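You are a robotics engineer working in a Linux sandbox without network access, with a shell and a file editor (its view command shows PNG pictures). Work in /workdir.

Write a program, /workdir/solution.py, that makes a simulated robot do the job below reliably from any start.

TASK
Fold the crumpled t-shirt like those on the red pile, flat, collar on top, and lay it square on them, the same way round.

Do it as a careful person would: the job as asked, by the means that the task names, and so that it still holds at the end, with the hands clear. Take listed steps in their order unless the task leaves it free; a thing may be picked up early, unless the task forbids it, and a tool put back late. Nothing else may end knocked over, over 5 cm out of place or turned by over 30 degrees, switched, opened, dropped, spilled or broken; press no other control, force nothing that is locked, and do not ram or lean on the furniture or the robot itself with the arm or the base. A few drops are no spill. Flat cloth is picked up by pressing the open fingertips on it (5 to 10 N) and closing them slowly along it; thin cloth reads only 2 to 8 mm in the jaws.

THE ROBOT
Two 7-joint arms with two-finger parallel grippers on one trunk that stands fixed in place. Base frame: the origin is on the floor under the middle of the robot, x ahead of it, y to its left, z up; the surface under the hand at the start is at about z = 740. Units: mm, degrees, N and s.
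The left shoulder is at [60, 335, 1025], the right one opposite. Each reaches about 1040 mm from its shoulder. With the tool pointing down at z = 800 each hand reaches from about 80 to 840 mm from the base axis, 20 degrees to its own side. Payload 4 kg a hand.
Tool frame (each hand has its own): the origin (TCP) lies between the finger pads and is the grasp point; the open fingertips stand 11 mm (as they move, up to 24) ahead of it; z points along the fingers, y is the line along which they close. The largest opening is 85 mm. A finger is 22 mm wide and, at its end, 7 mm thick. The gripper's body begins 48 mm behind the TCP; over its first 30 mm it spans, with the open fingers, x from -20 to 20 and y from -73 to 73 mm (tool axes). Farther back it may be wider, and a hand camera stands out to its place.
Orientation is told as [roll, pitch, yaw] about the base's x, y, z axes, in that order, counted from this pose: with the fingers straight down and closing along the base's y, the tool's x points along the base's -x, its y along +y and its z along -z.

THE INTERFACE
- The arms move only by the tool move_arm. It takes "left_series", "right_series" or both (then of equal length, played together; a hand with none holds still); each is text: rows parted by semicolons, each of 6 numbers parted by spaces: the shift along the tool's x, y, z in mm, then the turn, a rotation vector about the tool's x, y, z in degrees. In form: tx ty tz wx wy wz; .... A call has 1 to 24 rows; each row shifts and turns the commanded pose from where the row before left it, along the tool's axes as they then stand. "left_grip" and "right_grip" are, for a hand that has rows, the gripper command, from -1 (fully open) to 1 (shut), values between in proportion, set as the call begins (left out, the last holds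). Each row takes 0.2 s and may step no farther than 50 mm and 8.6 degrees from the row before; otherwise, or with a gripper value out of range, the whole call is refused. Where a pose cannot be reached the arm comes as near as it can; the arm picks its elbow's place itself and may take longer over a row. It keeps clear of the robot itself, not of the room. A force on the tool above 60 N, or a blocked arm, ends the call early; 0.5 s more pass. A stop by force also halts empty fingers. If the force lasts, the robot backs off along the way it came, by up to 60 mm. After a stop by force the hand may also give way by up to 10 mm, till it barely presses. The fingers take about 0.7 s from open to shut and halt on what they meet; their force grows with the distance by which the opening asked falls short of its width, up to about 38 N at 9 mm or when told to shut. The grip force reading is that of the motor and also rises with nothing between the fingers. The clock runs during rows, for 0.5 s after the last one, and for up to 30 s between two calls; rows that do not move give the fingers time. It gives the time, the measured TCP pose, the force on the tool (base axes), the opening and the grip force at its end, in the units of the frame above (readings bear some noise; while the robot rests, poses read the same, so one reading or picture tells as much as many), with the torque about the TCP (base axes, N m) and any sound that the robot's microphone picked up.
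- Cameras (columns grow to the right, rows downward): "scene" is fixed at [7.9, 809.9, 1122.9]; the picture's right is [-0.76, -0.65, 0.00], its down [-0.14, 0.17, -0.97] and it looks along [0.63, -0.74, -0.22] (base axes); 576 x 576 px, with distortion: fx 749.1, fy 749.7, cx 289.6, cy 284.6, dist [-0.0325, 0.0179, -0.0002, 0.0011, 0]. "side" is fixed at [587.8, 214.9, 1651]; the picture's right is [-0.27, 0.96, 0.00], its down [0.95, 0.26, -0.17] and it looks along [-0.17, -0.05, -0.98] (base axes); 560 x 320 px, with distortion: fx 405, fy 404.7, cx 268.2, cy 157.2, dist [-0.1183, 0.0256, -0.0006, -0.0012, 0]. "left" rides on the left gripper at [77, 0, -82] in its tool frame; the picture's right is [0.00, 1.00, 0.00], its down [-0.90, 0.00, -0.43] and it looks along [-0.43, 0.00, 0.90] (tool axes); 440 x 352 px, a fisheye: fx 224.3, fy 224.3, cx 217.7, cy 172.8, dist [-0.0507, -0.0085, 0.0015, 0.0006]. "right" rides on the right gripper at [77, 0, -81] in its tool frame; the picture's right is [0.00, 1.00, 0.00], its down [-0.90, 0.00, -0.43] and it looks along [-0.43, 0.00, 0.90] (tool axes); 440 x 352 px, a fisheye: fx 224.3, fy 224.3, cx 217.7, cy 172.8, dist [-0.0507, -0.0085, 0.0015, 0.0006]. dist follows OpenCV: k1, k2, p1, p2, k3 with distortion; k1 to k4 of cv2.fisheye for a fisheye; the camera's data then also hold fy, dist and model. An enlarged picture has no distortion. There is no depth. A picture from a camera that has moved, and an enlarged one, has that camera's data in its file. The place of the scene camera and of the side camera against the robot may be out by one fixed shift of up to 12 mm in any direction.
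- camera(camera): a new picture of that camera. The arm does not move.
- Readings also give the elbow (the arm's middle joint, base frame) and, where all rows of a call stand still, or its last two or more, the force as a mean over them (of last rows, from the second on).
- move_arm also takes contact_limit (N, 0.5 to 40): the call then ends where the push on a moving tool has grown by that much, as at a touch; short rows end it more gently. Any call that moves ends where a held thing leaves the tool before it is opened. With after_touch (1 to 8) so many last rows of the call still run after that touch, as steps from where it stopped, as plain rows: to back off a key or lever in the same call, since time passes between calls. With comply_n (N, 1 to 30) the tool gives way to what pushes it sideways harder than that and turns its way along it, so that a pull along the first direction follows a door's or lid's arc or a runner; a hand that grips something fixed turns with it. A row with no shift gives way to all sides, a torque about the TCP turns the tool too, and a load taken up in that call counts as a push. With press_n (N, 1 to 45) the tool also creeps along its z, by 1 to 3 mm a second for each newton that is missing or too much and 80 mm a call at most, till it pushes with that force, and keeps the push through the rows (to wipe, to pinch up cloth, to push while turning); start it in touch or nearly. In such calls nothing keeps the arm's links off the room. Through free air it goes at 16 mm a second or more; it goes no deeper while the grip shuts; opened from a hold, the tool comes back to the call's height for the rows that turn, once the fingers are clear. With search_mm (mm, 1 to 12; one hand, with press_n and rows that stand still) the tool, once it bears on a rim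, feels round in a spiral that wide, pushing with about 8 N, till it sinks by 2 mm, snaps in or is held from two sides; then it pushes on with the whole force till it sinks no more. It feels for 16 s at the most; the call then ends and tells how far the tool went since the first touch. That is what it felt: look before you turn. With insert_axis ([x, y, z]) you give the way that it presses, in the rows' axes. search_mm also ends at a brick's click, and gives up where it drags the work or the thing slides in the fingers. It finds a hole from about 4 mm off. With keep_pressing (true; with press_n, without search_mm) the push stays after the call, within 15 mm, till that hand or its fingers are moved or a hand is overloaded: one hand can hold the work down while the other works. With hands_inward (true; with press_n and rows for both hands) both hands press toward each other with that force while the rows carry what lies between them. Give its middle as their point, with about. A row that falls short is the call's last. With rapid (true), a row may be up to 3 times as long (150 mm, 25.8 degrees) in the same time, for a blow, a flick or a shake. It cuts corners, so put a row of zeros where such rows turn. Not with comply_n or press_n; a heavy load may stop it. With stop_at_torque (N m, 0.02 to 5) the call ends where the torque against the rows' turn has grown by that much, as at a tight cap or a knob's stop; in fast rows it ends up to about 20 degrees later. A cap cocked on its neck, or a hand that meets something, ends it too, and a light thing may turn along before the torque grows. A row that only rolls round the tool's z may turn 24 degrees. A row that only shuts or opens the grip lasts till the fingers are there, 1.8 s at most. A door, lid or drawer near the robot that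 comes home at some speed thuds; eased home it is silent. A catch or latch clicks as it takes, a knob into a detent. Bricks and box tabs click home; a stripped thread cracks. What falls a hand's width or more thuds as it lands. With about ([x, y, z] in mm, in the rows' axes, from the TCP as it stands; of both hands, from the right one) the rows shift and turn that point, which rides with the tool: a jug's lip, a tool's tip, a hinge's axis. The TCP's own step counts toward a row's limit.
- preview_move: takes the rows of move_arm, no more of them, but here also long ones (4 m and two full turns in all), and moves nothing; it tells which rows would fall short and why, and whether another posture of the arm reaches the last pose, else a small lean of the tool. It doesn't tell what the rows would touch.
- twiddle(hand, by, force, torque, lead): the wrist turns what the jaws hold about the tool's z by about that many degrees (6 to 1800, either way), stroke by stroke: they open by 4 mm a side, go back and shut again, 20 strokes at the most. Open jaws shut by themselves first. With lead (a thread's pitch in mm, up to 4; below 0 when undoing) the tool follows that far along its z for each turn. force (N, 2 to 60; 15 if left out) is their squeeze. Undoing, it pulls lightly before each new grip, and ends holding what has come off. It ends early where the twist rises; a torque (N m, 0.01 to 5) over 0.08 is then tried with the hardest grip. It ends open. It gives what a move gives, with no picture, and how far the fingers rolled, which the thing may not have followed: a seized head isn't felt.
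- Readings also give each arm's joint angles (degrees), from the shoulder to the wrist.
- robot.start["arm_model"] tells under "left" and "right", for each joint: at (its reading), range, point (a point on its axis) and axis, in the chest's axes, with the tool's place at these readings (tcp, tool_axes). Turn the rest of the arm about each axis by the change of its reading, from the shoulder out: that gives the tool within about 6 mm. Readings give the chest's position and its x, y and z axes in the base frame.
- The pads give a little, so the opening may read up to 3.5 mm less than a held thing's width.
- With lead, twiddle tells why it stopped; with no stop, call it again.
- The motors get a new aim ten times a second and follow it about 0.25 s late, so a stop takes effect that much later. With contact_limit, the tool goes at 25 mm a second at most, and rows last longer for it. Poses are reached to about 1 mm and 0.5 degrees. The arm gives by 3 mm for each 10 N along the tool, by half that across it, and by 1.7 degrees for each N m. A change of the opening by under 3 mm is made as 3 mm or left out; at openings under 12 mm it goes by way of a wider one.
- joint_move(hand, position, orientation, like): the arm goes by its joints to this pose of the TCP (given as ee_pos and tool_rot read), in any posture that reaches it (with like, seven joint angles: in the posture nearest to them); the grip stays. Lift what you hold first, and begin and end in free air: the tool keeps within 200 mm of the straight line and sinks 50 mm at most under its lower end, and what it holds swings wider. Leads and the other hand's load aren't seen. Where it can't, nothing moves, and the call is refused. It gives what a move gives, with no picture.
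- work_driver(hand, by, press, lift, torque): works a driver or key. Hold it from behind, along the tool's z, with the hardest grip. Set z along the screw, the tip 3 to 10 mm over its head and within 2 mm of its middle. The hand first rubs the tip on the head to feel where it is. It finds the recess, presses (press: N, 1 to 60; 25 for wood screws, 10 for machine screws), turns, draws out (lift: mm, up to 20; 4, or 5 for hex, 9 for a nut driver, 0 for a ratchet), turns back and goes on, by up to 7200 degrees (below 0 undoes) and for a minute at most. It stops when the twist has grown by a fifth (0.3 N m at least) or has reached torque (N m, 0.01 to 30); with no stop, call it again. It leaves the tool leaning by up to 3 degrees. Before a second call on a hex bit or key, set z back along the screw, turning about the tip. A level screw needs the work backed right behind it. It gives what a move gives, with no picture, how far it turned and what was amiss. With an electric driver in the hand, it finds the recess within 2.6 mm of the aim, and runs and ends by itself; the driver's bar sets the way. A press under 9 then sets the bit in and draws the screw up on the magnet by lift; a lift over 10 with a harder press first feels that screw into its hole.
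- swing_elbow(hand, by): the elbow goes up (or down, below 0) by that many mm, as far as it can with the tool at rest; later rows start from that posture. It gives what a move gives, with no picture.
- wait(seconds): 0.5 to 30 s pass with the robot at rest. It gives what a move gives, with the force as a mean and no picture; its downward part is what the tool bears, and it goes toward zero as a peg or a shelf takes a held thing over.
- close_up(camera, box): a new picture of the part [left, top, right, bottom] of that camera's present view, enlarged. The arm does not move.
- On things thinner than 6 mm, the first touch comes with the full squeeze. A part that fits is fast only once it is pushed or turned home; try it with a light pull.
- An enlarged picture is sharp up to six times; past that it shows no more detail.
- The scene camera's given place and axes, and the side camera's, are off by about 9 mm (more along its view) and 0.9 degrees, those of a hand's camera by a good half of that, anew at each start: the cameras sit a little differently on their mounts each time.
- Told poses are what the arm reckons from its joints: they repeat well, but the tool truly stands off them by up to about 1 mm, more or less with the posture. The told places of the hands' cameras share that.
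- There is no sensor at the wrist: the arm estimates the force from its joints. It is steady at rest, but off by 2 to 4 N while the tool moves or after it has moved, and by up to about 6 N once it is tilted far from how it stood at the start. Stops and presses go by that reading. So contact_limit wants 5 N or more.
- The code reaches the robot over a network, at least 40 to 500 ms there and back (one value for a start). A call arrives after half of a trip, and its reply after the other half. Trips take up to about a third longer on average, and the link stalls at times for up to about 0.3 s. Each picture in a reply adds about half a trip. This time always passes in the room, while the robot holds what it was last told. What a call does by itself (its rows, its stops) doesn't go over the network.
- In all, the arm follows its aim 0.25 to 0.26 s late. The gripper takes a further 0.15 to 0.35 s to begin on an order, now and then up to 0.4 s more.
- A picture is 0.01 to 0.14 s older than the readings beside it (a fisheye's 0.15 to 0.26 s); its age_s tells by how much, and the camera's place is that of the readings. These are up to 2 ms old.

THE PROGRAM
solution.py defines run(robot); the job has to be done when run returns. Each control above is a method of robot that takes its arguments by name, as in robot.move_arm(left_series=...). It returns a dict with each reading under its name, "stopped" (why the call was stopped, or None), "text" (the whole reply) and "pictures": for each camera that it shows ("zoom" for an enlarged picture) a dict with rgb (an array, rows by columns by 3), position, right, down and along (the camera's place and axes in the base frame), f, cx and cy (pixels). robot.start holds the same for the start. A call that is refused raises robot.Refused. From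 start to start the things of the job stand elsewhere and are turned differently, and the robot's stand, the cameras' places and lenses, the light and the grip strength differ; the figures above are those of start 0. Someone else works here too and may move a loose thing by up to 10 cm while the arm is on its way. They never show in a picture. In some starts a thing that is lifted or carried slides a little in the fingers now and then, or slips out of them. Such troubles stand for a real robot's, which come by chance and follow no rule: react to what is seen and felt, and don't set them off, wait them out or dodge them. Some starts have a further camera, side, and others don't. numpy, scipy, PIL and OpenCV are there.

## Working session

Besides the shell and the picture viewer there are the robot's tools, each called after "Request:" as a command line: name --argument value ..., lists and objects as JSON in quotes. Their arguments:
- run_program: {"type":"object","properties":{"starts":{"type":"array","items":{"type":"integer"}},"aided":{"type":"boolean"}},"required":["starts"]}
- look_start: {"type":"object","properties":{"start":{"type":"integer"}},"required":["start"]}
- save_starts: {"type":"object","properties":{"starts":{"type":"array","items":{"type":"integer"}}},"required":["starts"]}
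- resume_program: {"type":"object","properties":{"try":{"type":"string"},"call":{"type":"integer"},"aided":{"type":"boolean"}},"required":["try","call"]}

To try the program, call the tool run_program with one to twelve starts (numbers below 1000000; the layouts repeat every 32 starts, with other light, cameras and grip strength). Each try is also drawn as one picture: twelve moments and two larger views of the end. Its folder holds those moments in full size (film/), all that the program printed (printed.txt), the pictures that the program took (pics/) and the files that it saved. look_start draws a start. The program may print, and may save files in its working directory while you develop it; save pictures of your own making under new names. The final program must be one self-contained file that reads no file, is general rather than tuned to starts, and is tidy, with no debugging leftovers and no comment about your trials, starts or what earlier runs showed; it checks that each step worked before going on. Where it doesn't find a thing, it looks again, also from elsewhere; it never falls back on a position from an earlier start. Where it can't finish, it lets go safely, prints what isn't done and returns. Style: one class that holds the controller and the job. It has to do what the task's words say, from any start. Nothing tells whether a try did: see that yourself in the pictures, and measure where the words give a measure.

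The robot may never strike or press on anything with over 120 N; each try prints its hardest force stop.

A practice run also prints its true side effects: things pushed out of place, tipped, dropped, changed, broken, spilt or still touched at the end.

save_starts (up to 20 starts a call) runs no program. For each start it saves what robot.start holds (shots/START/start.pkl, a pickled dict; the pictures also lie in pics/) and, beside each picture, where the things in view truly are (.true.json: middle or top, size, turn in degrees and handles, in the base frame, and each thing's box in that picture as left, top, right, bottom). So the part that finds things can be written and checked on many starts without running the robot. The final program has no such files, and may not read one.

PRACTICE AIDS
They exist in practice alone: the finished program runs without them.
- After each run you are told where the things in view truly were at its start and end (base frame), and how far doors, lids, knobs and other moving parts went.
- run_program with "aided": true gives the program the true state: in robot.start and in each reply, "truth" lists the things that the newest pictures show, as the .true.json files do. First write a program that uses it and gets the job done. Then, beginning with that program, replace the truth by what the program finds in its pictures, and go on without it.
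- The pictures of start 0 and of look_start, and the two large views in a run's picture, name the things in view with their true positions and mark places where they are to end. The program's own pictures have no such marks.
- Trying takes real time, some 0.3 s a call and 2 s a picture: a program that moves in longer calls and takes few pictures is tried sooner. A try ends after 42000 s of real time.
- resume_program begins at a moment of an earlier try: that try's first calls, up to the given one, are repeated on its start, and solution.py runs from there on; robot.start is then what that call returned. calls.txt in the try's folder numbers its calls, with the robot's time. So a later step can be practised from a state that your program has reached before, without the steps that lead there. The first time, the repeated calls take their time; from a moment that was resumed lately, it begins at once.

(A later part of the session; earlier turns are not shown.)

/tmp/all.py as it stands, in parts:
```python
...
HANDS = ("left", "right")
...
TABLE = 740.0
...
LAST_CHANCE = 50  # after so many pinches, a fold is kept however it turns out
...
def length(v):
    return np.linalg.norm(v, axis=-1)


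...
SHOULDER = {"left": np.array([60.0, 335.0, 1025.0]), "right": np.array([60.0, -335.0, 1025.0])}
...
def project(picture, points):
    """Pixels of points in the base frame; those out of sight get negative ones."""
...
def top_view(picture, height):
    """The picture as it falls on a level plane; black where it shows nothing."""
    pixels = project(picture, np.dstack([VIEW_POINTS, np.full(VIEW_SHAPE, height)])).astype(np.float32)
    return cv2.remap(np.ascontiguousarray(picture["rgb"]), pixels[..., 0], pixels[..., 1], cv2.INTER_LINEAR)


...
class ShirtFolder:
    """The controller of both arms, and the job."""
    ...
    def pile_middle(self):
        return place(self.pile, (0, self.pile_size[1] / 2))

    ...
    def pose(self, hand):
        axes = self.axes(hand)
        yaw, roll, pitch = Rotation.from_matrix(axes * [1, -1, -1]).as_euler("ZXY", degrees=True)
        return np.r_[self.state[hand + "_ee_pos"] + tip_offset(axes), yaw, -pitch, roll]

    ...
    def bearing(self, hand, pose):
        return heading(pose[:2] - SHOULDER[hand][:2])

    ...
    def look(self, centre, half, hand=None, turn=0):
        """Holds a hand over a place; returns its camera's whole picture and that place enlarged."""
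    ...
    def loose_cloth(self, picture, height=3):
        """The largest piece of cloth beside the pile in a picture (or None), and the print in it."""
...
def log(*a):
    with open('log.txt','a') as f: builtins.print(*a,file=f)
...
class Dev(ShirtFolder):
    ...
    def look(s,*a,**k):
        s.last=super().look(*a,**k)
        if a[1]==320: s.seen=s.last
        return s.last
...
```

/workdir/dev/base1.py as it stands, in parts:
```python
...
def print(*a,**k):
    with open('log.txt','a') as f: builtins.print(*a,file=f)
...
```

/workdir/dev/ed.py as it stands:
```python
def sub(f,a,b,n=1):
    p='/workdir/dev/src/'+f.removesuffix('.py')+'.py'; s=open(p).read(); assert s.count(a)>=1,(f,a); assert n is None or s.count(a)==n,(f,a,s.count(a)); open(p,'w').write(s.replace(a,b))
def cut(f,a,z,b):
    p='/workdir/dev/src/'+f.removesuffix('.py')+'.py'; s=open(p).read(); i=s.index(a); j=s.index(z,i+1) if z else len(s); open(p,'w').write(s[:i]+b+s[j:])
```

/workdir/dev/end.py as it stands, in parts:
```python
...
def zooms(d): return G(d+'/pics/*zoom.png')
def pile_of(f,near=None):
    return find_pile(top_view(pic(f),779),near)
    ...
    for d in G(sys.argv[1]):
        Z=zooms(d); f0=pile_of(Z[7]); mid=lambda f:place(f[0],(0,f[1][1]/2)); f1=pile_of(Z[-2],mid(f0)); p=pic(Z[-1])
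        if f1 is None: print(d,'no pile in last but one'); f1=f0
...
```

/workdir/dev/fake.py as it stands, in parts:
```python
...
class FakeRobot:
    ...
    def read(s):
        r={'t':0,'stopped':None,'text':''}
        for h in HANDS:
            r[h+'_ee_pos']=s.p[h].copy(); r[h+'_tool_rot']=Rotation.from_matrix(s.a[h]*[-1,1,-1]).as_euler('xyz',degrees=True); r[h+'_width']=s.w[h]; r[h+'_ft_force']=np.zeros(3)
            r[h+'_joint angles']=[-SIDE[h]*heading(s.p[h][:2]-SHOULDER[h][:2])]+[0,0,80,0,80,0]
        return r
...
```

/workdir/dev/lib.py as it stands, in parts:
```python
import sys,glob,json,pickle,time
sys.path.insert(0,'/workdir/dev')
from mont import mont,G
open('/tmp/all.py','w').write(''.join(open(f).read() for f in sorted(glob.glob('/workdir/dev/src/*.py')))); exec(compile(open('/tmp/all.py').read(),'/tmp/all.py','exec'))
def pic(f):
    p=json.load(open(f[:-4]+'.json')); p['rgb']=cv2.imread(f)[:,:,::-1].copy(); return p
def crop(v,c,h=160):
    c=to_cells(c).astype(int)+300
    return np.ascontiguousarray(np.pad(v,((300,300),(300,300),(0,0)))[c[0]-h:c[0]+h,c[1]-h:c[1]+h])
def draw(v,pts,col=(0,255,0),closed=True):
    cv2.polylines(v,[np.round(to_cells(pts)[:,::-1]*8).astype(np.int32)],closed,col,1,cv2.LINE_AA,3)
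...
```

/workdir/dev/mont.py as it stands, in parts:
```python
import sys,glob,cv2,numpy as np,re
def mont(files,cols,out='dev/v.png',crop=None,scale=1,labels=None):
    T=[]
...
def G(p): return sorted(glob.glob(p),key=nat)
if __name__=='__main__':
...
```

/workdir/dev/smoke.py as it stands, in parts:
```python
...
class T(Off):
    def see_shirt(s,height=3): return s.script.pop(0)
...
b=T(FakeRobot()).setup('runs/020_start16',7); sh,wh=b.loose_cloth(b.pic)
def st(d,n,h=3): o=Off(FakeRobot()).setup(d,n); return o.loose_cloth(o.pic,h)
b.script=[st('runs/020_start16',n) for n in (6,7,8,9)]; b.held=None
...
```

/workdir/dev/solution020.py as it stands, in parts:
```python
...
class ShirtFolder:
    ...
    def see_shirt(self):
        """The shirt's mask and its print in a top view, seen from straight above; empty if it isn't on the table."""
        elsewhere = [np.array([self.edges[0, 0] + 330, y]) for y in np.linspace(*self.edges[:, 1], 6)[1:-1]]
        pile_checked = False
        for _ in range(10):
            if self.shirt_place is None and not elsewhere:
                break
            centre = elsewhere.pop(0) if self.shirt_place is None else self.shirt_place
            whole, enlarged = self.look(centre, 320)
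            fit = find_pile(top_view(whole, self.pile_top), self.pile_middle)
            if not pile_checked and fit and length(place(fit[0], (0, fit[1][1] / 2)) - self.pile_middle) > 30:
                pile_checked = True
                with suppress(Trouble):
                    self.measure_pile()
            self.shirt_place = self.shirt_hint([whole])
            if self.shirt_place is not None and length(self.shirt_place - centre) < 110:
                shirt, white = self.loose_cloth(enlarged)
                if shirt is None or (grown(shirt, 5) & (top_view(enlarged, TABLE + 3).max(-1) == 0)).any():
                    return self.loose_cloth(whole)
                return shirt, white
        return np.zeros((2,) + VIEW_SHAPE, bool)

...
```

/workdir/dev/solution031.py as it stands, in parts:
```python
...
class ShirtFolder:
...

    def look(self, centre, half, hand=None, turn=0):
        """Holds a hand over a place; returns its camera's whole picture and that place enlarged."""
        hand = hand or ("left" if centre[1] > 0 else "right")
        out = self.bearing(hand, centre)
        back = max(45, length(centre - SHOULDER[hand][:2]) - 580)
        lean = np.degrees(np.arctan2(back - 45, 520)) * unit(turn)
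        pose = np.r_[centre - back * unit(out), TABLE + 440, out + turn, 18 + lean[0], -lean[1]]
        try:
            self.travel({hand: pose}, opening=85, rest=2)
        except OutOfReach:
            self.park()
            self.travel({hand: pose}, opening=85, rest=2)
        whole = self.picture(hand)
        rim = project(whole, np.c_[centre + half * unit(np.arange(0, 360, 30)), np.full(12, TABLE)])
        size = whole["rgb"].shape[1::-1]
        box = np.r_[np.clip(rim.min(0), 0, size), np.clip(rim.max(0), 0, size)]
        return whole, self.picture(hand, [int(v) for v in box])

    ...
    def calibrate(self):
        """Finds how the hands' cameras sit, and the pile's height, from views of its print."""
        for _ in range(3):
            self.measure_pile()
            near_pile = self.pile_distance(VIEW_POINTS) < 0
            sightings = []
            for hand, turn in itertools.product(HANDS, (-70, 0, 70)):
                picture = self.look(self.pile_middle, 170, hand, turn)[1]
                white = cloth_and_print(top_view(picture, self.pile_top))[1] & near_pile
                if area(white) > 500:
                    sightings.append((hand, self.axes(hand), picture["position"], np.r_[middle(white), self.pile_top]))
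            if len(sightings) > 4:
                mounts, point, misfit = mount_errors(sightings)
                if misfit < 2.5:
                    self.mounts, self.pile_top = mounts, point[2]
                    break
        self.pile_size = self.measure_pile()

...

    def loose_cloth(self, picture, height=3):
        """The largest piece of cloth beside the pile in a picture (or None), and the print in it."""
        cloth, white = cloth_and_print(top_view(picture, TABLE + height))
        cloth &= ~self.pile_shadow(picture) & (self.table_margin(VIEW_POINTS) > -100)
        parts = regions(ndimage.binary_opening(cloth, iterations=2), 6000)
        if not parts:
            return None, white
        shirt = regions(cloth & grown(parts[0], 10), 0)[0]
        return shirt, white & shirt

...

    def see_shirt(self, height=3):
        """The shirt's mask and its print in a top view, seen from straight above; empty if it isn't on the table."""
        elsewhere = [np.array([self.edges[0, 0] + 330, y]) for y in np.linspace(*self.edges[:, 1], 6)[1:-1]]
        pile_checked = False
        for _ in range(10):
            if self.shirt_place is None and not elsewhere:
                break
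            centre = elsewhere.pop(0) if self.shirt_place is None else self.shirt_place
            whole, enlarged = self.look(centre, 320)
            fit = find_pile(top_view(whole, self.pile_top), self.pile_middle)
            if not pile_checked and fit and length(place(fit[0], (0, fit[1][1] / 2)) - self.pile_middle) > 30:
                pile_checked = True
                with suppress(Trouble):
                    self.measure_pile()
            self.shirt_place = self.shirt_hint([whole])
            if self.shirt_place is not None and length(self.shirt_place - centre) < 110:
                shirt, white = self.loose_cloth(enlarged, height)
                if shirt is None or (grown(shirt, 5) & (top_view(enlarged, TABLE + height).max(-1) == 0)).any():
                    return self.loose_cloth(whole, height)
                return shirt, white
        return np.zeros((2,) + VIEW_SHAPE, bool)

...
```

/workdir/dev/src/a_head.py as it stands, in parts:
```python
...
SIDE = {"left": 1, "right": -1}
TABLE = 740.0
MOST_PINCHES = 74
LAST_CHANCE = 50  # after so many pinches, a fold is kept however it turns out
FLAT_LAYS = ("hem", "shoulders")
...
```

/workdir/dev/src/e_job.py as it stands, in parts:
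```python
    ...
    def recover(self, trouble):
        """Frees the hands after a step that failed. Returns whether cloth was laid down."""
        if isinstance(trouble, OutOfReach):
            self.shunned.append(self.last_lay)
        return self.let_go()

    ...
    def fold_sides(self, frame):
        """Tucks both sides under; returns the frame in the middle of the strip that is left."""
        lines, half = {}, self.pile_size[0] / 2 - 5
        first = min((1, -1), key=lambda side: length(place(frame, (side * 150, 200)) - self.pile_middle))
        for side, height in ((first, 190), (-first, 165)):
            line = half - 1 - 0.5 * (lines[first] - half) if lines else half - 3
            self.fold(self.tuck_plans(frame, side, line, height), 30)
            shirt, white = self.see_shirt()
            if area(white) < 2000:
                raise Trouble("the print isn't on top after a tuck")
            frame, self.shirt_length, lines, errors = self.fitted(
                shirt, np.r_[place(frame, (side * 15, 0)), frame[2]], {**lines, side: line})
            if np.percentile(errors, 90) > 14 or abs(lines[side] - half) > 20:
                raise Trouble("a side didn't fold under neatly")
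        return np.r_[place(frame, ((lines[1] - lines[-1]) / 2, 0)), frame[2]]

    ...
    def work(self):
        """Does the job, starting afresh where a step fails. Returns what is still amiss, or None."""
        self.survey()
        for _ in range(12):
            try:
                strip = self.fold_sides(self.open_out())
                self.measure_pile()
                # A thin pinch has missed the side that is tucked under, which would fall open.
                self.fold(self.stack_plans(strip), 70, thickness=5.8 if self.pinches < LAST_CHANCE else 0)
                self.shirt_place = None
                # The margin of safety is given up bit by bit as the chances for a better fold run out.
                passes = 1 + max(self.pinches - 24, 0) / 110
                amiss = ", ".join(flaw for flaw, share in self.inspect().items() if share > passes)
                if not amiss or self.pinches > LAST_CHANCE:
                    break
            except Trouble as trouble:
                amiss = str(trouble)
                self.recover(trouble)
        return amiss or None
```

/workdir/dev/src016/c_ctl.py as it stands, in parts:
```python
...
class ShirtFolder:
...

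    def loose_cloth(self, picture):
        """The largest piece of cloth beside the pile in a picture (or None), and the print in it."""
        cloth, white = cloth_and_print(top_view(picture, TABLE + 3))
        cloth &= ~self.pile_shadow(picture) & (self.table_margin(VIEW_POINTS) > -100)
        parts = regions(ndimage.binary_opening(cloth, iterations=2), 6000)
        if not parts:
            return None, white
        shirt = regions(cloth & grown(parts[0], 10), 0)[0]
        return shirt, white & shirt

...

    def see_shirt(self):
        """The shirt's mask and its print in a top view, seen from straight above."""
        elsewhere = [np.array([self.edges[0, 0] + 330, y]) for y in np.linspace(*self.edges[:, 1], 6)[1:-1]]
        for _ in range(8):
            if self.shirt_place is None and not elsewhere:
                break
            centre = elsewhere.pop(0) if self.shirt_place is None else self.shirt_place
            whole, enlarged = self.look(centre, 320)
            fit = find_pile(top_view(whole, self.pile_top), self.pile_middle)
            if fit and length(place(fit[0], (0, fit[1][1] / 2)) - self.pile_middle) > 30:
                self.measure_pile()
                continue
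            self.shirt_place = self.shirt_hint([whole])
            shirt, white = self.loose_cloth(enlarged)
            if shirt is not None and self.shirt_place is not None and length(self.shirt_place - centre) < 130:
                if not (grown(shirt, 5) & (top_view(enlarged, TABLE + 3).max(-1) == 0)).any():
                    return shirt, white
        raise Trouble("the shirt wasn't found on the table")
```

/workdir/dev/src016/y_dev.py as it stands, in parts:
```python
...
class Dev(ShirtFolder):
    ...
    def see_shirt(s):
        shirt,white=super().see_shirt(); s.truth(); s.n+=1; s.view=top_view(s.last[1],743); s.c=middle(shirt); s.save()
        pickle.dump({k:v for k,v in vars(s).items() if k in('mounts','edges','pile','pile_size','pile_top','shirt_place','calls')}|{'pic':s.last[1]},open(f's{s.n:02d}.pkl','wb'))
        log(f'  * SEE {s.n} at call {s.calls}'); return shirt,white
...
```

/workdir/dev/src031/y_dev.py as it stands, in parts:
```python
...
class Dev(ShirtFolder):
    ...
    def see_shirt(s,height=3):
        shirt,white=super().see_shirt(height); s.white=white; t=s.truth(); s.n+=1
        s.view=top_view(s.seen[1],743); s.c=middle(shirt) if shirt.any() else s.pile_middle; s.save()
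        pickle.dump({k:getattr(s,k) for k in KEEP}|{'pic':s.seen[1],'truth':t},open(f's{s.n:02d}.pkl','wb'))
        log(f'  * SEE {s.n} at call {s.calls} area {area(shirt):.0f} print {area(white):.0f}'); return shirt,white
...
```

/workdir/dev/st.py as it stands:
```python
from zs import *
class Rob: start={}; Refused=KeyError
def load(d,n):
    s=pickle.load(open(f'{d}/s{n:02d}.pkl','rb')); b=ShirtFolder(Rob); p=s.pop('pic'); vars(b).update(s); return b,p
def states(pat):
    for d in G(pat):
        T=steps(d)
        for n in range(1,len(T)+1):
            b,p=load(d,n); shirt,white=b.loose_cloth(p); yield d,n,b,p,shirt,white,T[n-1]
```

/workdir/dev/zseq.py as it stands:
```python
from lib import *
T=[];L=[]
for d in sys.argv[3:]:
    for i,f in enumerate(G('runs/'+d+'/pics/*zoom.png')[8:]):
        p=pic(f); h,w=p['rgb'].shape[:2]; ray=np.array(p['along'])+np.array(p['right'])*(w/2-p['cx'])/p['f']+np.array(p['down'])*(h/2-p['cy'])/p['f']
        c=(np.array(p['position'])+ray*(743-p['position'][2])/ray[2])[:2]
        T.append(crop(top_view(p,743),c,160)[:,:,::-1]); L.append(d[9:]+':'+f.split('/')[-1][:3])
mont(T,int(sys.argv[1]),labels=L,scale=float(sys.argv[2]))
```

```bash
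cd /workdir/dev; cat > t2.py <<'EOF'
from ed import *
sub('c_ctl','''    def look(self, centre, half, hand=None, turn=0):
        """Holds a hand over a place; returns its camera's whole picture and that place enlarged."""
        hand = hand or ("left" if centre[1] > 0 else "right")
        out = self.bearing(hand, centre)
        back = max(45, length(centre - SHOULDER[hand][:2]) - 580)
''','''    def look(self, centre, half, hand=None, turn=0, slanting=False):
        """Holds a hand over a place, or short of it; returns its camera's whole picture and that place enlarged."""
        hand = hand or ("left" if centre[1] > 0 else "right")
        out, distance = self.bearing(hand, centre), length(centre - SHOULDER[hand][:2])
        back = max(45, distance - 580, min(distance - 330, 230) if slanting else 0)
''')
sub('c_ctl','170, hand, turn)[1]','170, hand, turn, slanting=turn == 0)[1]')
sub('c_ctl','''    def loose_cloth(self, picture, height=3):''','''    def loose_cloth(self, picture):''')
sub('c_ctl','top_view(picture, TABLE + height)','top_view(picture, CLOTH_TOP)')
sub('c_ctl','def see_shirt(self, height=3):','def see_shirt(self):')
sub('c_ctl','self.loose_cloth(enlarged, height)','self.loose_cloth(enlarged)')
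sub('c_ctl','top_view(enlarged, TABLE + height)','top_view(enlarged, CLOTH_TOP)')
sub('c_ctl','self.loose_cloth(whole, height)','self.loose_cloth(whole)')
sub('a_head','TABLE = 740.0\n','TABLE = 740.0\nCLOTH_TOP = TABLE + 3\n')
sub('y_dev','super().see_shirt(height)','super().see_shirt()')
sub('e_job','line = half - 1 - 0.5 * (lines[first] - half) if lines else half - 3','line = half - 2 - 0.5 * (lines[first] - half) if lines else half')
sub('e_job','''        if isinstance(trouble, OutOfReach):
''','''        print(f"A step failed: {trouble}.")
        if isinstance(trouble, OutOfReach):
''')
sub('e_job','passes = 1 + max(self.pinches - 24, 0) / 110','passes = min(0.87 + self.pinches / 150, 1.15)')
sub('e_job','''                if not amiss or self.pinches > LAST_CHANCE:
                    break
''','''                if not amiss or self.pinches > LAST_CHANCE:
                    break
                print(f"The fold isn't neat enough: {amiss}.")
''')
EOF
python3 t2.py; sed -i 's/o.loose_cloth(o.pic,h)/o.loose_cloth(o.pic)/' smoke.py; cd ..; python3 dev/smoke.py 2>&1 | tail -3 | cut -c1-200
cat > dev/t.py <<'EOF'
from fake import *
import re
n=0
for d in G('runs/03[01]_*'):
    from end import pile_of,zooms
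    f=pile_of(zooms(d)[7]); s=ShirtFolder(FakeRobot()); s.pile,s.pile_size=f[:2]; s.edges=np.array([[150,-650.],[1000,650]])
    s.picture=lambda h,box=None: dict(rgb=np.zeros((352,440,3)),position=np.zeros(3),right=np.array([1,0,0]),down=np.array([0,1,0]),along=np.array([0,0,1]),f=1,cx=0,cy=0)
    out=[]
    for h,t in itertools.product(HANDS,(-70,0,70)):
        s.look(s.pile_middle,170,h,t,t==0)
        if t==0: out.append(s.pose(h).round())
    print(d[5:],s.pile_middle.round(),*out)
EOF
python3 dev/t.py
```

```text
start51/final1.pkl {'ze is off': 0.72, 'ticks out': 0.92, "'t square": 0.56, "'t smooth": 0.88, 'he middle': 0.09, 's are off': 0.86, 'ies askew': 0.08, 'has moved': 0.0}
start51/final2.pkl {'ze is off': 0.47, 'ticks out': 1.35, "'t square": 0.7, "'t smooth": 0.75, 'he middle': 0.67, 's are off': 0.66, 'ies askew': 0.1, 'has moved': 0.0}
start55/final1.pkl {'ze is off': 0.54, 'ticks out': 0.35, "'t square": 0.71, "'t smooth": 0.56, 'he middle': 0.09, 's are off': 0.5, 'ies askew': 0.25, 'has moved': 0.0}
030_start35 [424. -37.] [ 291.   99. 1180.  -46.   34.    0.] [ 315. -126. 1180.   39.   28.   -0.]
030_start46 [409. 105.] [ 336.  153. 1180.  -33.   23.    0.] [ 266.  -75. 1180.   52.   38.   -0.]
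030_start48 [ 601. -447.] [ 390. -142. 1180.  -55.   50.    0.] [ 383. -402. 1180.  -12.   37.   -0.]
030_start49 [ 652. -279.] [ 463.  -83. 1180.  -46.   42.    0.] [ 423. -301. 1180.    5.   38.    0.]
030_start50 [411. -74.] [ 275.   84. 1180.  -49.   35.   -0.] [ 325. -138. 1180.   37.   25.    0.]
030_start52 [ 732. -253.] [ 497.  -47. 1180.  -41.   45.    0.] [ 504. -281. 1180.    7.   38.    0.]
030_start54 [ 480. -354.] [ 360. -158. 1180.  -59.   38.    0.] [ 390. -350. 1180.   -3.   23.    0.]
030_start56 [ 744. -226.] [ 509.  -33. 1180.  -39.   45.   -0.] [ 517. -262. 1180.    9.   38.    0.]
030_start57 [456. -56.] [ 295.  103. 1180.  -45.   37.    0.] [ 330. -145. 1180.   35.   30.   -0.]
030_start58 [495. 184.] [ 372.  227. 1180.  -19.   27.   -0.] [ 347.    8. 1180.   50.   38.   -0.]
030_start61 [ 697. -335.] [ 460.  -85. 1180.  -46.   48.    0.] [ 467. -335. 1180.   -0.   38.    0.]
030_start91 [528. -68.] [ 354.   82. 1180.  -41.   38.    0.] [ 347. -171. 1180.   30.   35.   -0.]
031_start96 [598. -12.] [ 405.  113. 1180.  -33.   38.   -0.] [ 401. -130. 1180.   31.   38.   -0.]
031_start97 [ 402. -351.] [ 299. -145. 1180.  -64.   38.   -0.] [ 357. -349. 1180.   -3.   18.   -0.]
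031_start98 [ 639. -237.] [ 473.  -73. 1180.  -45.   38.   -0.] [ 412. -275. 1180.   10.   38.   -0.]
031_start99 [424. -22.] [ 296.  104. 1180.  -44.   33.   -0.] [ 310. -120. 1180.   41.   29.    0.]
031_start100 [ 526. -350.] [ 387. -144. 1180.  -56.   39.    0.] [ 390. -345. 1180.   -2.   28.   -0.]
031_start101 [ 597. -191.] [ 433.  -30. 1180.  -44.   38.    0.] [ 379. -250. 1180.   15.   37.   -0.]
031_start102 [651. -84.] [ 463.   49. 1180.  -35.   38.   -0.] [ 439. -174. 1180.   23.   38.    0.]
031_start103 [625. 117.] [ 410.  200. 1180.  -21.   38.   -0.] [ 445.  -27. 1180.   39.   38.   -0.]
031_start104 [ 517. -343.] [ 384. -146. 1180.  -56.   38.    0.] [ 390. -341. 1180.   -1.   27.    0.]
031_start105 [406.  90.] [ 329.  144. 1180.  -35.   23.    0.] [ 268.  -79. 1180.   51.   36.    0.]
031_start106 [489.  28.] [ 328.  143. 1180.  -36.   34.   -0.] [ 314. -120. 1180.   40.   38.   -0.]
031_start107 [ 546. -438.] [ 368. -156. 1180.  -58.   47.   -0.] [ 383. -404. 1180.  -12.   31.   -0.]
```

```bash
cd /workdir; cat > dev/t.py <<'EOF'
from lib import *
T=[]
for d in G('runs/031_*')[:8]:
    p=pic(d+'/pics/000_left.png'); I=np.indices((300,300)); P=np.dstack([600-6*I[0],1200-6*I[1],np.zeros((300,300))]).astype(float)
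    px=project(p,P).astype(np.float32); v=cv2.remap(np.ascontiguousarray(p['rgb'][:,:,::-1]),px[...,0],px[...,1],cv2.INTER_LINEAR)
    for x in(0,-300,-600): cv2.line(v,(0,(600-x)//6),(40,(600-x)//6),(0,255,0)); cv2.putText(v,str(x),(42,(600-x)//6+4),0,0.4,(0,255,0))
    T.append(v)
mont(T,4)
EOF
python3 dev/t.py
```

```text
(no output)
```

View /workdir/dev/v.png

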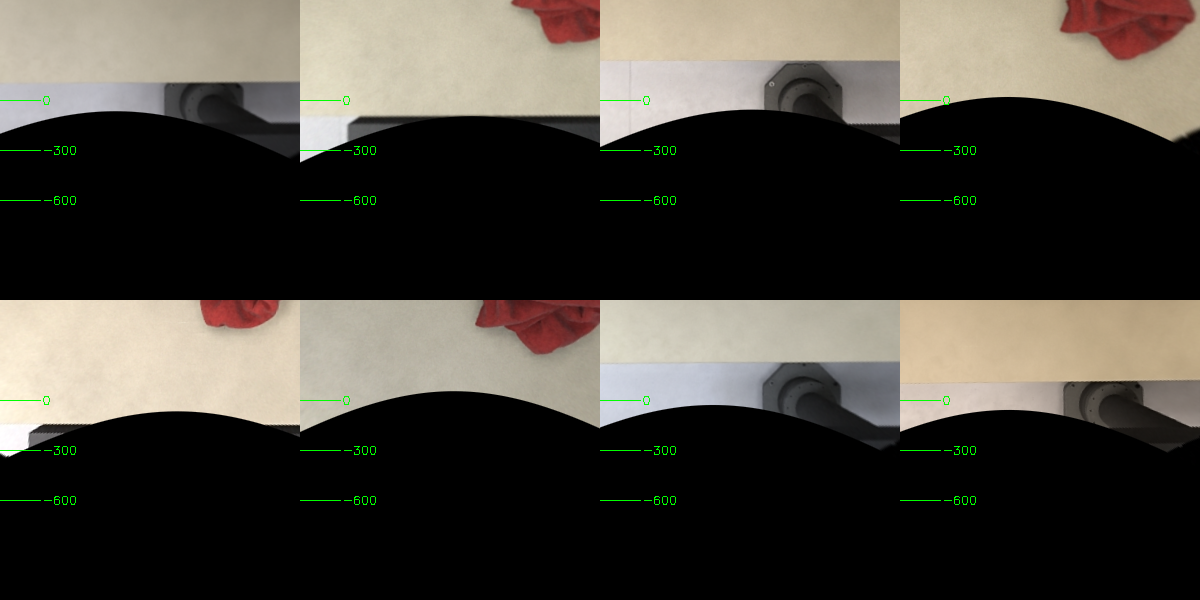

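```bash
cd /workdir; cat > dev/t.py <<'EOF'
from lib import *
import re
for d in G('runs/030_*'):
    Q=np.array([eval(q) for q in re.findall(r'q(\[[^]]*\])',open(d+'/log.txt').read())]); x=60+420*np.sin(np.radians(Q[:,1]))*np.cos(np.radians(Q[:,0])); print(d,x.min().round(),np.percentile(x,[1,5]).round())
EOF
python3 dev/t.py
```

```text
runs/030_start35 -125.0 [-63.  32.]
runs/030_start46 -159.0 [-26.  65.]
runs/030_start48 -55.0 [34. 67.]
runs/030_start49 -55.0 [ 21. 104.]
runs/030_start50 -54.0 [21. 54.]
runs/030_start52 -54.0 [ 84. 127.]
runs/030_start54 -55.0 [ 8. 65.]
runs/030_start56 -55.0 [ 66. 131.]
runs/030_start57 -54.0 [-8. 51.]
runs/030_start58 -55.0 [ 7. 98.]
runs/030_start61 -55.0 [ 82. 105.]
runs/030_start91 -105.0 [27. 94.]
```

```bash
cd /workdir; cat dev/src/[a-f]*.py > solution.py; python3 -m py_compile solution.py; cp solution.py dev/solution032.py; cp -r dev/src dev/src032; diff dev/solution031.py solution.py
```

```text
22a23
> CLOTH_TOP = TABLE + 3
820,821c821,822
<     def look(self, centre, half, hand=None, turn=0):
<         """Holds a hand over a place; returns its camera's whole picture and that place enlarged."""
---
>     def look(self, centre, half, hand=None, turn=0, slanting=False):
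>         """Holds a hand over a place, or short of it; returns its camera's whole picture and that place enlarged."""
823,824c824,825
<         out = self.bearing(hand, centre)
<         back = max(45, length(centre - SHOULDER[hand][:2]) - 580)
---
>         out, distance = self.bearing(hand, centre), length(centre - SHOULDER[hand][:2])
>         back = max(45, distance - 580, min(distance - 330, 230) if slanting else 0)
865c866
<                 picture = self.look(self.pile_middle, 170, hand, turn)[1]
---
>                 picture = self.look(self.pile_middle, 170, hand, turn, slanting=turn == 0)[1]
894c895
<     def loose_cloth(self, picture, height=3):
---
>     def loose_cloth(self, picture):
896c897
<         cloth, white = cloth_and_print(top_view(picture, TABLE + height))
---
>         cloth, white = cloth_and_print(top_view(picture, CLOTH_TOP))
909c910
<     def see_shirt(self, height=3):
---
>     def see_shirt(self):
925,927c926,928
<                 shirt, white = self.loose_cloth(enlarged, height)
<                 if shirt is None or (grown(shirt, 5) & (top_view(enlarged, TABLE + height).max(-1) == 0)).any():
<                     return self.loose_cloth(whole, height)
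---
>                 shirt, white = self.loose_cloth(enlarged)
>                 if shirt is None or (grown(shirt, 5) & (top_view(enlarged, CLOTH_TOP).max(-1) == 0)).any():
>                     return self.loose_cloth(whole)
1252a1254
>         print(f"A step failed: {trouble}.")
1325c1327
<             line = half - 1 - 0.5 * (lines[first] - half) if lines else half - 3
---
>             line = half - 2 - 0.5 * (lines[first] - half) if lines else half
1369c1371
<                 passes = 1 + max(self.pinches - 24, 0) / 110
---
>                 passes = min(0.87 + self.pinches / 150, 1.15)
1372a1375
>                 print(f"The fold isn't neat enough: {amiss}.")
```

Request:
run_program --starts '[108,109,110,111,112,113,114,115,116,117,118,119]'

```text
start 108: the program ran to its end; ended at 581 s after 210 calls; force stops 0; side effects: none; picture: runs/032_start108/film.png
truly, at the start (base frame, mm): red kids t-shirt middle [498.0, -101.0, 766.0], its own corners (two of the hem, then the upper outer ends) [[512.0, -114.0, 741.0], [503.0, -48.0, 741.0], [497.0, -6.0, 745.0], [530.0, -195.0, 741.0]], the middle of its top edge [543.0, 5.0, 741.0], 24% lying open; folded kids t-shirt middle [471.0, -324.0, 771.0], turned -90.0 degrees; folded kids t-shirt middle [481.0, -321.0, 750.0], turned -93.0 degrees
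truly, at the end (base frame, mm): red kids t-shirt middle [455.0, -325.0, 797.0], its own corners (two of the hem, then the upper outer ends) [[575.0, -283.0, 791.0], [567.0, -336.0, 785.0], [474.0, -342.0, 799.0], [470.0, -338.0, 800.0]], the middle of its top edge [560.0, -336.0, 793.0], 24% lying open; folded kids t-shirt middle [471.0, -324.0, 771.0], turned -90.0 degrees; folded kids t-shirt middle [481.0, -321.0, 750.0], turned -93.0 degrees
The shirt lies folded on the pile.

start 109: the program ran to its end; ended at 1378 s after 502 calls; force stops 0; side effects: none; picture: runs/032_start109/film.png
truly, at the start (base frame, mm): red kids t-shirt middle [375.0, 17.0, 766.0], its own corners (two of the hem, then the upper outer ends) [[389.0, 4.0, 741.0], [381.0, 71.0, 741.0], [375.0, 112.0, 745.0], [406.0, -77.0, 741.0]], the middle of its top edge [421.0, 123.0, 741.0], 24% lying open; folded kids t-shirt middle [406.0, -319.0, 771.0], turned -89.0 degrees; folded kids t-shirt middle [416.0, -315.0, 750.0], turned -92.0 degrees
truly, at the end (base frame, mm): red kids t-shirt middle [399.0, -316.0, 796.0], its own corners (two of the hem, then the upper outer ends) [[515.0, -285.0, 791.0], [501.0, -351.0, 788.0], [441.0, -294.0, 794.0], [460.0, -345.0, 801.0]], the middle of its top edge [498.0, -311.0, 792.0], 26% lying open; folded kids t-shirt middle [406.0, -319.0, 771.0], turned -89.0 degrees; folded kids t-shirt middle [416.0, -315.0, 750.0], turned -92.0 degrees
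The fold isn't neat enough: its size is off, a part sticks out, it isn't square, it isn't smooth.
The fold isn't neat enough: a part sticks out.
The shirt lies folded on the pile.

start 110: the program ran to its end; ended at 2698 s after 932 calls; force stops 0; side effects: none; picture: runs/032_start110/film.png
truly, at the start (base frame, mm): red kids t-shirt middle [479.0, 383.0, 766.0], its own corners (two of the hem, then the upper outer ends) [[498.0, 385.0, 741.0], [443.0, 423.0, 741.0], [409.0, 447.0, 745.0], [570.0, 343.0, 741.0]], the middle of its top edge [432.0, 488.0, 741.0], 24% lying open; folded kids t-shirt middle [401.0, 106.0, 771.0], turned -88.0 degrees; folded kids t-shirt middle [411.0, 111.0, 750.0], turned -91.0 degrees
truly, at the end (base frame, mm): red kids t-shirt middle [387.0, 106.0, 797.0], its own corners (two of the hem, then the upper outer ends) [[504.0, 152.0, 794.0], [491.0, 72.0, 791.0], [430.0, 110.0, 799.0], [415.0, 132.0, 801.0]], the middle of its top edge [492.0, 114.0, 791.0], 24% lying open
A step failed: the cloth slipped from the fingers.
A step failed: a side didn't fold under neatly.
The fold isn't neat enough: a part sticks out.
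A step failed: a pinch got too little cloth.
The shirt lies folded on the pile.

start 111: the program ran to its end; ended at 4142 s after 1444 calls; force stops 0; side effects: none; picture: runs/032_start111/film.png
truly, at the start (base frame, mm): red kids t-shirt middle [491.0, 344.0, 766.0], its own corners (two of the hem, then the upper outer ends) [[507.0, 333.0, 741.0], [488.0, 397.0, 741.0], [475.0, 437.0, 745.0], [537.0, 256.0, 741.0]], the middle of its top edge [519.0, 455.0, 741.0], 24% lying open; folded kids t-shirt middle [471.0, 63.0, 771.0], turned -72.0 degrees; folded kids t-shirt middle [480.0, 74.0, 750.0], turned -75.0 degrees
truly, at the end (base frame, mm): red kids t-shirt middle [529.0, 377.0, 748.0], its own corners (two of the hem, then the upper outer ends) [[490.0, 590.0, 742.0], [532.0, 577.0, 742.0], [499.0, 277.0, 745.0], [356.0, 351.0, 745.0]], the middle of its top edge [564.0, 200.0, 751.0], 64% lying open
A step failed: the cloth slipped from the fingers.
A step failed: a side didn't fold under neatly.
The fold isn't neat enough: it isn't smooth.
A step failed: a pinch got too little cloth.
A step failed: the left hand fell short.
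A step failed: a side didn't fold under neatly.
A step failed: the cloth slipped from the fingers.
A step failed: the arms would fall short.
A step failed: the arm stopped in row 2 (left hand): the arm was blocked (arm near the robot's body); the commanded pose is now the measured one.
A step failed: the cloth slipped from the fingers.
A step failed: the cloth slipped from the fingers.
Not done: the shirt doesn't lie neatly on the pile (the shirt couldn't be folded).

start 112: the program ran to its end; ended at 771 s after 293 calls; force stops 0; side effects: none; picture: runs/032_start112/film.png
truly, at the start (base frame, mm): red kids t-shirt middle [535.0, -185.0, 766.0], its own corners (two of the hem, then the upper outer ends) [[554.0, -185.0, 741.0], [501.0, -144.0, 741.0], [467.0, -119.0, 745.0], [623.0, -229.0, 741.0]], the middle of its top edge [492.0, -78.0, 741.0], 24% lying open; folded kids t-shirt middle [599.0, -455.0, 771.0], turned -80.0 degrees; folded kids t-shirt middle [610.0, -443.0, 750.0], turned -82.0 degrees
truly, at the end (base frame, mm): red kids t-shirt middle [595.0, -448.0, 795.0], its own corners (two of the hem, then the upper outer ends) [[699.0, -406.0, 791.0], [709.0, -477.0, 793.0], [640.0, -429.0, 796.0], [659.0, -460.0, 797.0]], the middle of its top edge [693.0, -417.0, 798.0], 27% lying open; folded kids t-shirt middle [599.0, -455.0, 771.0], turned -80.0 degrees; folded kids t-shirt middle [610.0, -443.0, 750.0], turned -82.0 degrees
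A step failed: the cloth slipped from the fingers.
The shirt lies folded on the pile.

start 113: the program ran to its end; ended at 459 s after 174 calls; force stops 0; side effects: none; picture: runs/032_start113/film.png
truly, at the start (base frame, mm): red kids t-shirt middle [576.0, 70.0, 766.0], its own corners (two of the hem, then the upper outer ends) [[594.0, 65.0, 741.0], [554.0, 119.0, 741.0], [529.0, 153.0, 745.0], [649.0, 4.0, 741.0]], the middle of its top edge [564.0, 184.0, 741.0], 24% lying open; folded kids t-shirt middle [651.0, -276.0, 771.0], turned -61.0 degrees; folded kids t-shirt middle [657.0, -272.0, 750.0], turned -63.0 degrees
truly, at the end (base frame, mm): red kids t-shirt middle [649.0, -279.0, 794.0], its own corners (two of the hem, then the upper outer ends) [[732.0, -203.0, 790.0], [759.0, -258.0, 793.0], [685.0, -208.0, 792.0], [699.0, -291.0, 795.0]], the middle of its top edge [741.0, -238.0, 793.0], 26% lying open
The shirt lies folded on the pile.

start 114: the program ran to its end; ended at 2784 s after 1011 calls; force stops 0; side effects: none; picture: runs/032_start114/film.png
truly, at the start (base frame, mm): red kids t-shirt middle [492.0, 242.0, 766.0], its own corners (two of the hem, then the upper outer ends) [[509.0, 233.0, 741.0], [483.0, 295.0, 741.0], [466.0, 333.0, 745.0], [548.0, 160.0, 741.0]], the middle of its top edge [507.0, 356.0, 741.0], 24% lying open; folded kids t-shirt middle [419.0, -75.0, 771.0], turned -75.0 degrees; folded kids t-shirt middle [429.0, -63.0, 750.0], turned -77.0 degrees
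truly, at the end (base frame, mm): red kids t-shirt middle [414.0, -70.0, 795.0], its own corners (two of the hem, then the upper outer ends) [[499.0, 3.0, 789.0], [527.0, -78.0, 793.0], [449.0, -29.0, 800.0], [473.0, -82.0, 801.0]], the middle of its top edge [515.0, -45.0, 787.0], 26% lying open
The fold isn't neat enough: a part sticks out, it isn't smooth.
The fold isn't neat enough: a part sticks out.
The fold isn't neat enough: its size is off, a part sticks out, it isn't square, its edges are off.
A step failed: the cloth slipped from the fingers.
The fold isn't neat enough: it isn't smooth.
The shirt lies folded on the pile.

start 115: the program ran to its end; ended at 1044 s after 338 calls; force stops 0; side effects: none; picture: runs/032_start115/film.png
truly, at the start (base frame, mm): red kids t-shirt middle [514.0, 41.0, 766.0], its own corners (two of the hem, then the upper outer ends) [[533.0, 37.0, 741.0], [491.0, 89.0, 741.0], [465.0, 122.0, 745.0], [590.0, -23.0, 741.0]], the middle of its top edge [499.0, 155.0, 741.0], 24% lying open; folded kids t-shirt middle [511.0, -313.0, 771.0], turned -66.0 degrees; folded kids t-shirt middle [519.0, -307.0, 750.0], turned -68.0 degrees
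truly, at the end (base frame, mm): red kids t-shirt middle [502.0, -319.0, 796.0], its own corners (two of the hem, then the upper outer ends) [[596.0, -243.0, 788.0], [611.0, -315.0, 794.0], [537.0, -292.0, 786.0], [535.0, -340.0, 794.0]], the middle of its top edge [596.0, -269.0, 790.0], 25% lying open; folded kids t-shirt middle [511.0, -313.0, 771.0], turned -66.0 degrees; folded kids t-shirt middle [519.0, -307.0, 750.0], turned -68.0 degrees
A step failed: a pinch got too little cloth.
The shirt lies folded on the pile.

start 116: the program ran to its end; ended at 1013 s after 345 calls; force stops 0; side effects: none; picture: runs/032_start116/film.png
truly, at the start (base frame, mm): red kids t-shirt middle [667.0, 45.0, 766.0], its own corners (two of the hem, then the upper outer ends) [[682.0, 34.0, 741.0], [665.0, 98.0, 741.0], [653.0, 139.0, 745.0], [711.0, -44.0, 741.0]], the middle of its top edge [697.0, 156.0, 741.0], 24% lying open; folded kids t-shirt middle [732.0, -260.0, 771.0], turned -118.0 degrees
truly, at the end (base frame, mm): red kids t-shirt middle [720.0, -254.0, 797.0], its own corners (two of the hem, then the upper outer ends) [[833.0, -281.0, 793.0], [785.0, -337.0, 794.0], [768.0, -262.0, 802.0], [722.0, -318.0, 804.0]], the middle of its top edge [816.0, -299.0, 790.0], 26% lying open
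The shirt lies folded on the pile.

start 117: the program ran to its end; ended at 818 s after 294 calls; force stops 0; side effects: none; picture: runs/032_start117/film.png
truly, at the start (base frame, mm): red kids t-shirt middle [599.0, 424.0, 766.0], its own corners (two of the hem, then the upper outer ends) [[618.0, 425.0, 741.0], [563.0, 464.0, 741.0], [529.0, 488.0, 745.0], [690.0, 384.0, 741.0]], the middle of its top edge [552.0, 529.0, 741.0], 24% lying open; folded kids t-shirt middle [542.0, 136.0, 771.0], turned -114.0 degrees; folded kids t-shirt middle [551.0, 141.0, 750.0], turned -117.0 degrees
truly, at the end (base frame, mm): red kids t-shirt middle [542.0, 144.0, 797.0], its own corners (two of the hem, then the upper outer ends) [[663.0, 142.0, 787.0], [629.0, 90.0, 791.0], [569.0, 122.0, 791.0], [567.0, 152.0, 804.0]], the middle of its top edge [636.0, 98.0, 795.0], 24% lying open
A step failed: the right hand fell short.
The shirt lies folded on the pile.

start 118: the program ran to its end; ended at 585 s after 213 calls; force stops 0; side effects: none; picture: runs/032_start118/film.png
truly, at the start (base frame, mm): red kids t-shirt middle [497.0, -137.0, 766.0], its own corners (two of the hem, then the upper outer ends) [[514.0, -145.0, 741.0], [487.0, -84.0, 741.0], [469.0, -46.0, 745.0], [555.0, -217.0, 741.0]], the middle of its top edge [510.0, -22.0, 741.0], 24% lying open; folded kids t-shirt middle [471.0, -364.0, 771.0], turned -121.0 degrees; folded kids t-shirt middle [479.0, -361.0, 750.0], turned -123.0 degrees
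truly, at the end (base frame, mm): red kids t-shirt middle [467.0, -360.0, 796.0], its own corners (two of the hem, then the upper outer ends) [[587.0, -350.0, 785.0], [541.0, -426.0, 794.0], [492.0, -372.0, 805.0], [481.0, -420.0, 802.0]], the middle of its top edge [564.0, -415.0, 787.0], 26% lying open; folded kids t-shirt middle [471.0, -364.0, 771.0], turned -121.0 degrees; folded kids t-shirt middle [479.0, -361.0, 750.0], turned -123.0 degrees
The shirt lies folded on the pile.

start 119: the program ran to its end; ended at 3208 s after 1031 calls; force stops 0; side effects: none; picture: runs/032_start119/film.png
truly, at the start (base frame, mm): red kids t-shirt middle [603.0, -99.0, 766.0], its own corners (two of the hem, then the upper outer ends) [[622.0, -103.0, 741.0], [581.0, -50.0, 741.0], [555.0, -17.0, 745.0], [678.0, -164.0, 741.0]], the middle of its top edge [589.0, 15.0, 741.0], 24% lying open; folded kids t-shirt middle [504.0, -396.0, 771.0], turned -70.0 degrees; folded kids t-shirt middle [512.0, -386.0, 750.0], turned -73.0 degrees
truly, at the end (base frame, mm): red kids t-shirt middle [487.0, -395.0, 795.0], its own corners (two of the hem, then the upper outer ends) [[590.0, -337.0, 788.0], [608.0, -405.0, 788.0], [479.0, -316.0, 789.0], [523.0, -419.0, 799.0]], the middle of its top edge [582.0, -350.0, 790.0], 26% lying open; folded kids t-shirt middle [504.0, -395.0, 771.0], turned -70.0 degrees; folded kids t-shirt middle [512.0, -386.0, 750.0], turned -73.0 degrees
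A step failed: the arms would fall short.
A step failed: the cloth slipped from the fingers.
A step failed: the cloth slipped from the fingers.
A step failed: a pinch got too little cloth.
A step failed: the arms would fall short.
A step failed: a pinch got too little cloth.
The fold isn't neat enough: a part sticks out, its edges are off.
The shirt lies folded on the pile.
```

```bash
cd /workdir; sed -i "s/for d in G(sys.argv\[1\]):\n        Z=zooms/&/" dev/end.py; python3 - <<'EOF'
s=open('dev/end.py').read()
if 'Not done' not in s:
    s=s.replace("        Z=zooms(d); f0=","        if 'Not done' in open(d+'/printed.txt').read(): print(d,'NOT DONE'); continue\n        Z=zooms(d); f0=")
    open('dev/end.py','w').write(s)
EOF
python3 dev/zseq.py 11 0.52 032_start111; cp dev/v.png dev/v1.png; python3 dev/cal.py 'runs/032_*'; python3 dev/end.py 'runs/032_*'
```

```text
032_start108 pile [ 582. -320.   -0.] top 780.0 misfit 0.5 baseline [116. 240.]
      252 print shift [-7. 10.] {}
032_start109 pile [ 508. -310.    1.] top 775.0 misfit 0.3 baseline [106. 244.]
      237 print shift [-4.  6.] {'is off': 1.38, 'ks out': 1.24, 'square': 0.96, 'smooth': 1.07, 're off': 0.91}
      391 print shift [-4.  6.] {'ks out': 1.04, 'smooth': 0.96}
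      556 print shift [7. 6.] {}
032_start110 pile [504. 113.   1.] top 777.0 misfit 0.4 baseline [151. 233.]
      513 print shift [ 4. -2.] {'ks out': 1.19}
      999 print shift [6. 3.] {}
032_start111 pile [578. 101.  17.] top 776.0 misfit 0.5 baseline [170. 244.]
      611 print shift [ -1. -11.] {'square': 0.91, 'smooth': 1.17}
032_start112 pile [ 706. -436.   10.] top 776.0 misfit 0.7 baseline [252. 405.]
      340 print shift [12. -1.] {'square': 0.87}
032_start113 pile [ 746. -217.   29.] top 775.0 misfit 0.4 baseline [208. 283.]
      211 print shift [-8. -1.] {}
032_start114 pile [528. -47.  15.] top 775.0 misfit 0.3 baseline [155. 218.]
      259 print shift [-15.  -7.] {'is off': 0.92, 'ks out': 1.36, 'smooth': 1.06, 'middle': 0.99}
      406 print shift [-2. -2.] {'ks out': 1.02}
      552 print shift [ 3. -4.] {'is off': 1.43, 'ks out': 1.25, 'square': 1.3, 're off': 1.39}
      860 print shift [-6. -7.] {'is off': 0.87, 'ks out': 1.09, 'smooth': 1.18}
start108 pile moved [ 0. -0.] 0.1 size-189x229 [ -9. -16.] edges R,collar [  0. -13.] L,fold [-9. -3.] out 8 turn -0.5 print [ -6. 130.]
start109 pile moved [ 0. -0.] 0.4 size-189x229 [  9. -15.] edges R,collar [ 3. -9.] L,fold [ 7. -6.] out 10 turn -1.2 print [  6. 127.]
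start110 pile moved [0. 0.] 0.3 size-189x229 [-11. -10.] edges R,collar [-10.  -8.] L,fold [-1. -3.] out 10 turn -0.5 print [  6. 124.]
runs/032_start111 NOT DONE
start112 pile moved [0. 0.] 0.0 size-189x229 [  7. -10.] edges R,collar [-2. -3.] L,fold [ 9. -7.] out 6 turn -0.0 print [  7. 126.]
start113 pile moved [-0. -0.] 0.0 size-189x229 [  5. -16.] edges R,collar [ 8. -7.] L,fold [-3. -8.] out 9 turn -2.2 print [ -6. 125.]
start114 pile moved [0. 0.] -0.3 size-189x229 [  9. -11.] edges R,collar [-1. -1.] L,fold [10. -8.] out 10 turn 1.7 print [ -5. 122.]
start115 pile moved [ 0. -0.] 0.1 size-189x229 [ -4. -12.] edges R,collar [-0. -6.] L,fold [-4. -6.] out 5 turn 0.5 print [  8. 130.]
start116 pile moved [1. 1.] -0.1 size-189x229 [ -6. -11.] edges R,collar [-2. -8.] L,fold [-3. -3.] out 6 turn 0.0 print [  5. 120.]
start117 pile moved [-0.  0.] -0.0 size-189x229 [ -7. -12.] edges R,collar [-11.  -1.] L,fold [  4. -10.] out 11 turn 1.4 print [  2. 124.]
start118 pile moved [-1.  0.] -0.4 size-189x229 [ 2. -9.] edges R,collar [-3.  0.] L,fold [ 5. -9.] out 9 turn 1.0 print [ -9. 122.]
start119 pile moved [0. 0.] 0.1 size-189x229 [ -6. -12.] edges R,collar [ -9. -11.] L,fold [ 2. -0.] out 6 turn 0.3 print [  3. 127.]Traceback (most recent call last):
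  File "/workdir/dev/cal.py", line 34, in <module>
    s=ShirtFolder(FakeRobot()); s.pile_top=pt[2]; s.pile_size=find_pile(top_view(corrected(zooms(d)[7],mounts),pt[2]))[1]; s.pile=find_pile(top_view(corrected(a,mounts),pt[2]),pt[:2])[0]
                                                                                                                                                     ~~~~~~~~~^^^^^^^^^^
  File "/workdir/dev/cal.py", line 19, in corrected
    h,w=whole_before(f); p=pic(f); A=tool_axes(w); m=mounts[h]; p['position']=p['position']+A@m[:3]
    ^^^
TypeError: cannot unpack non-iterable NoneType object
```

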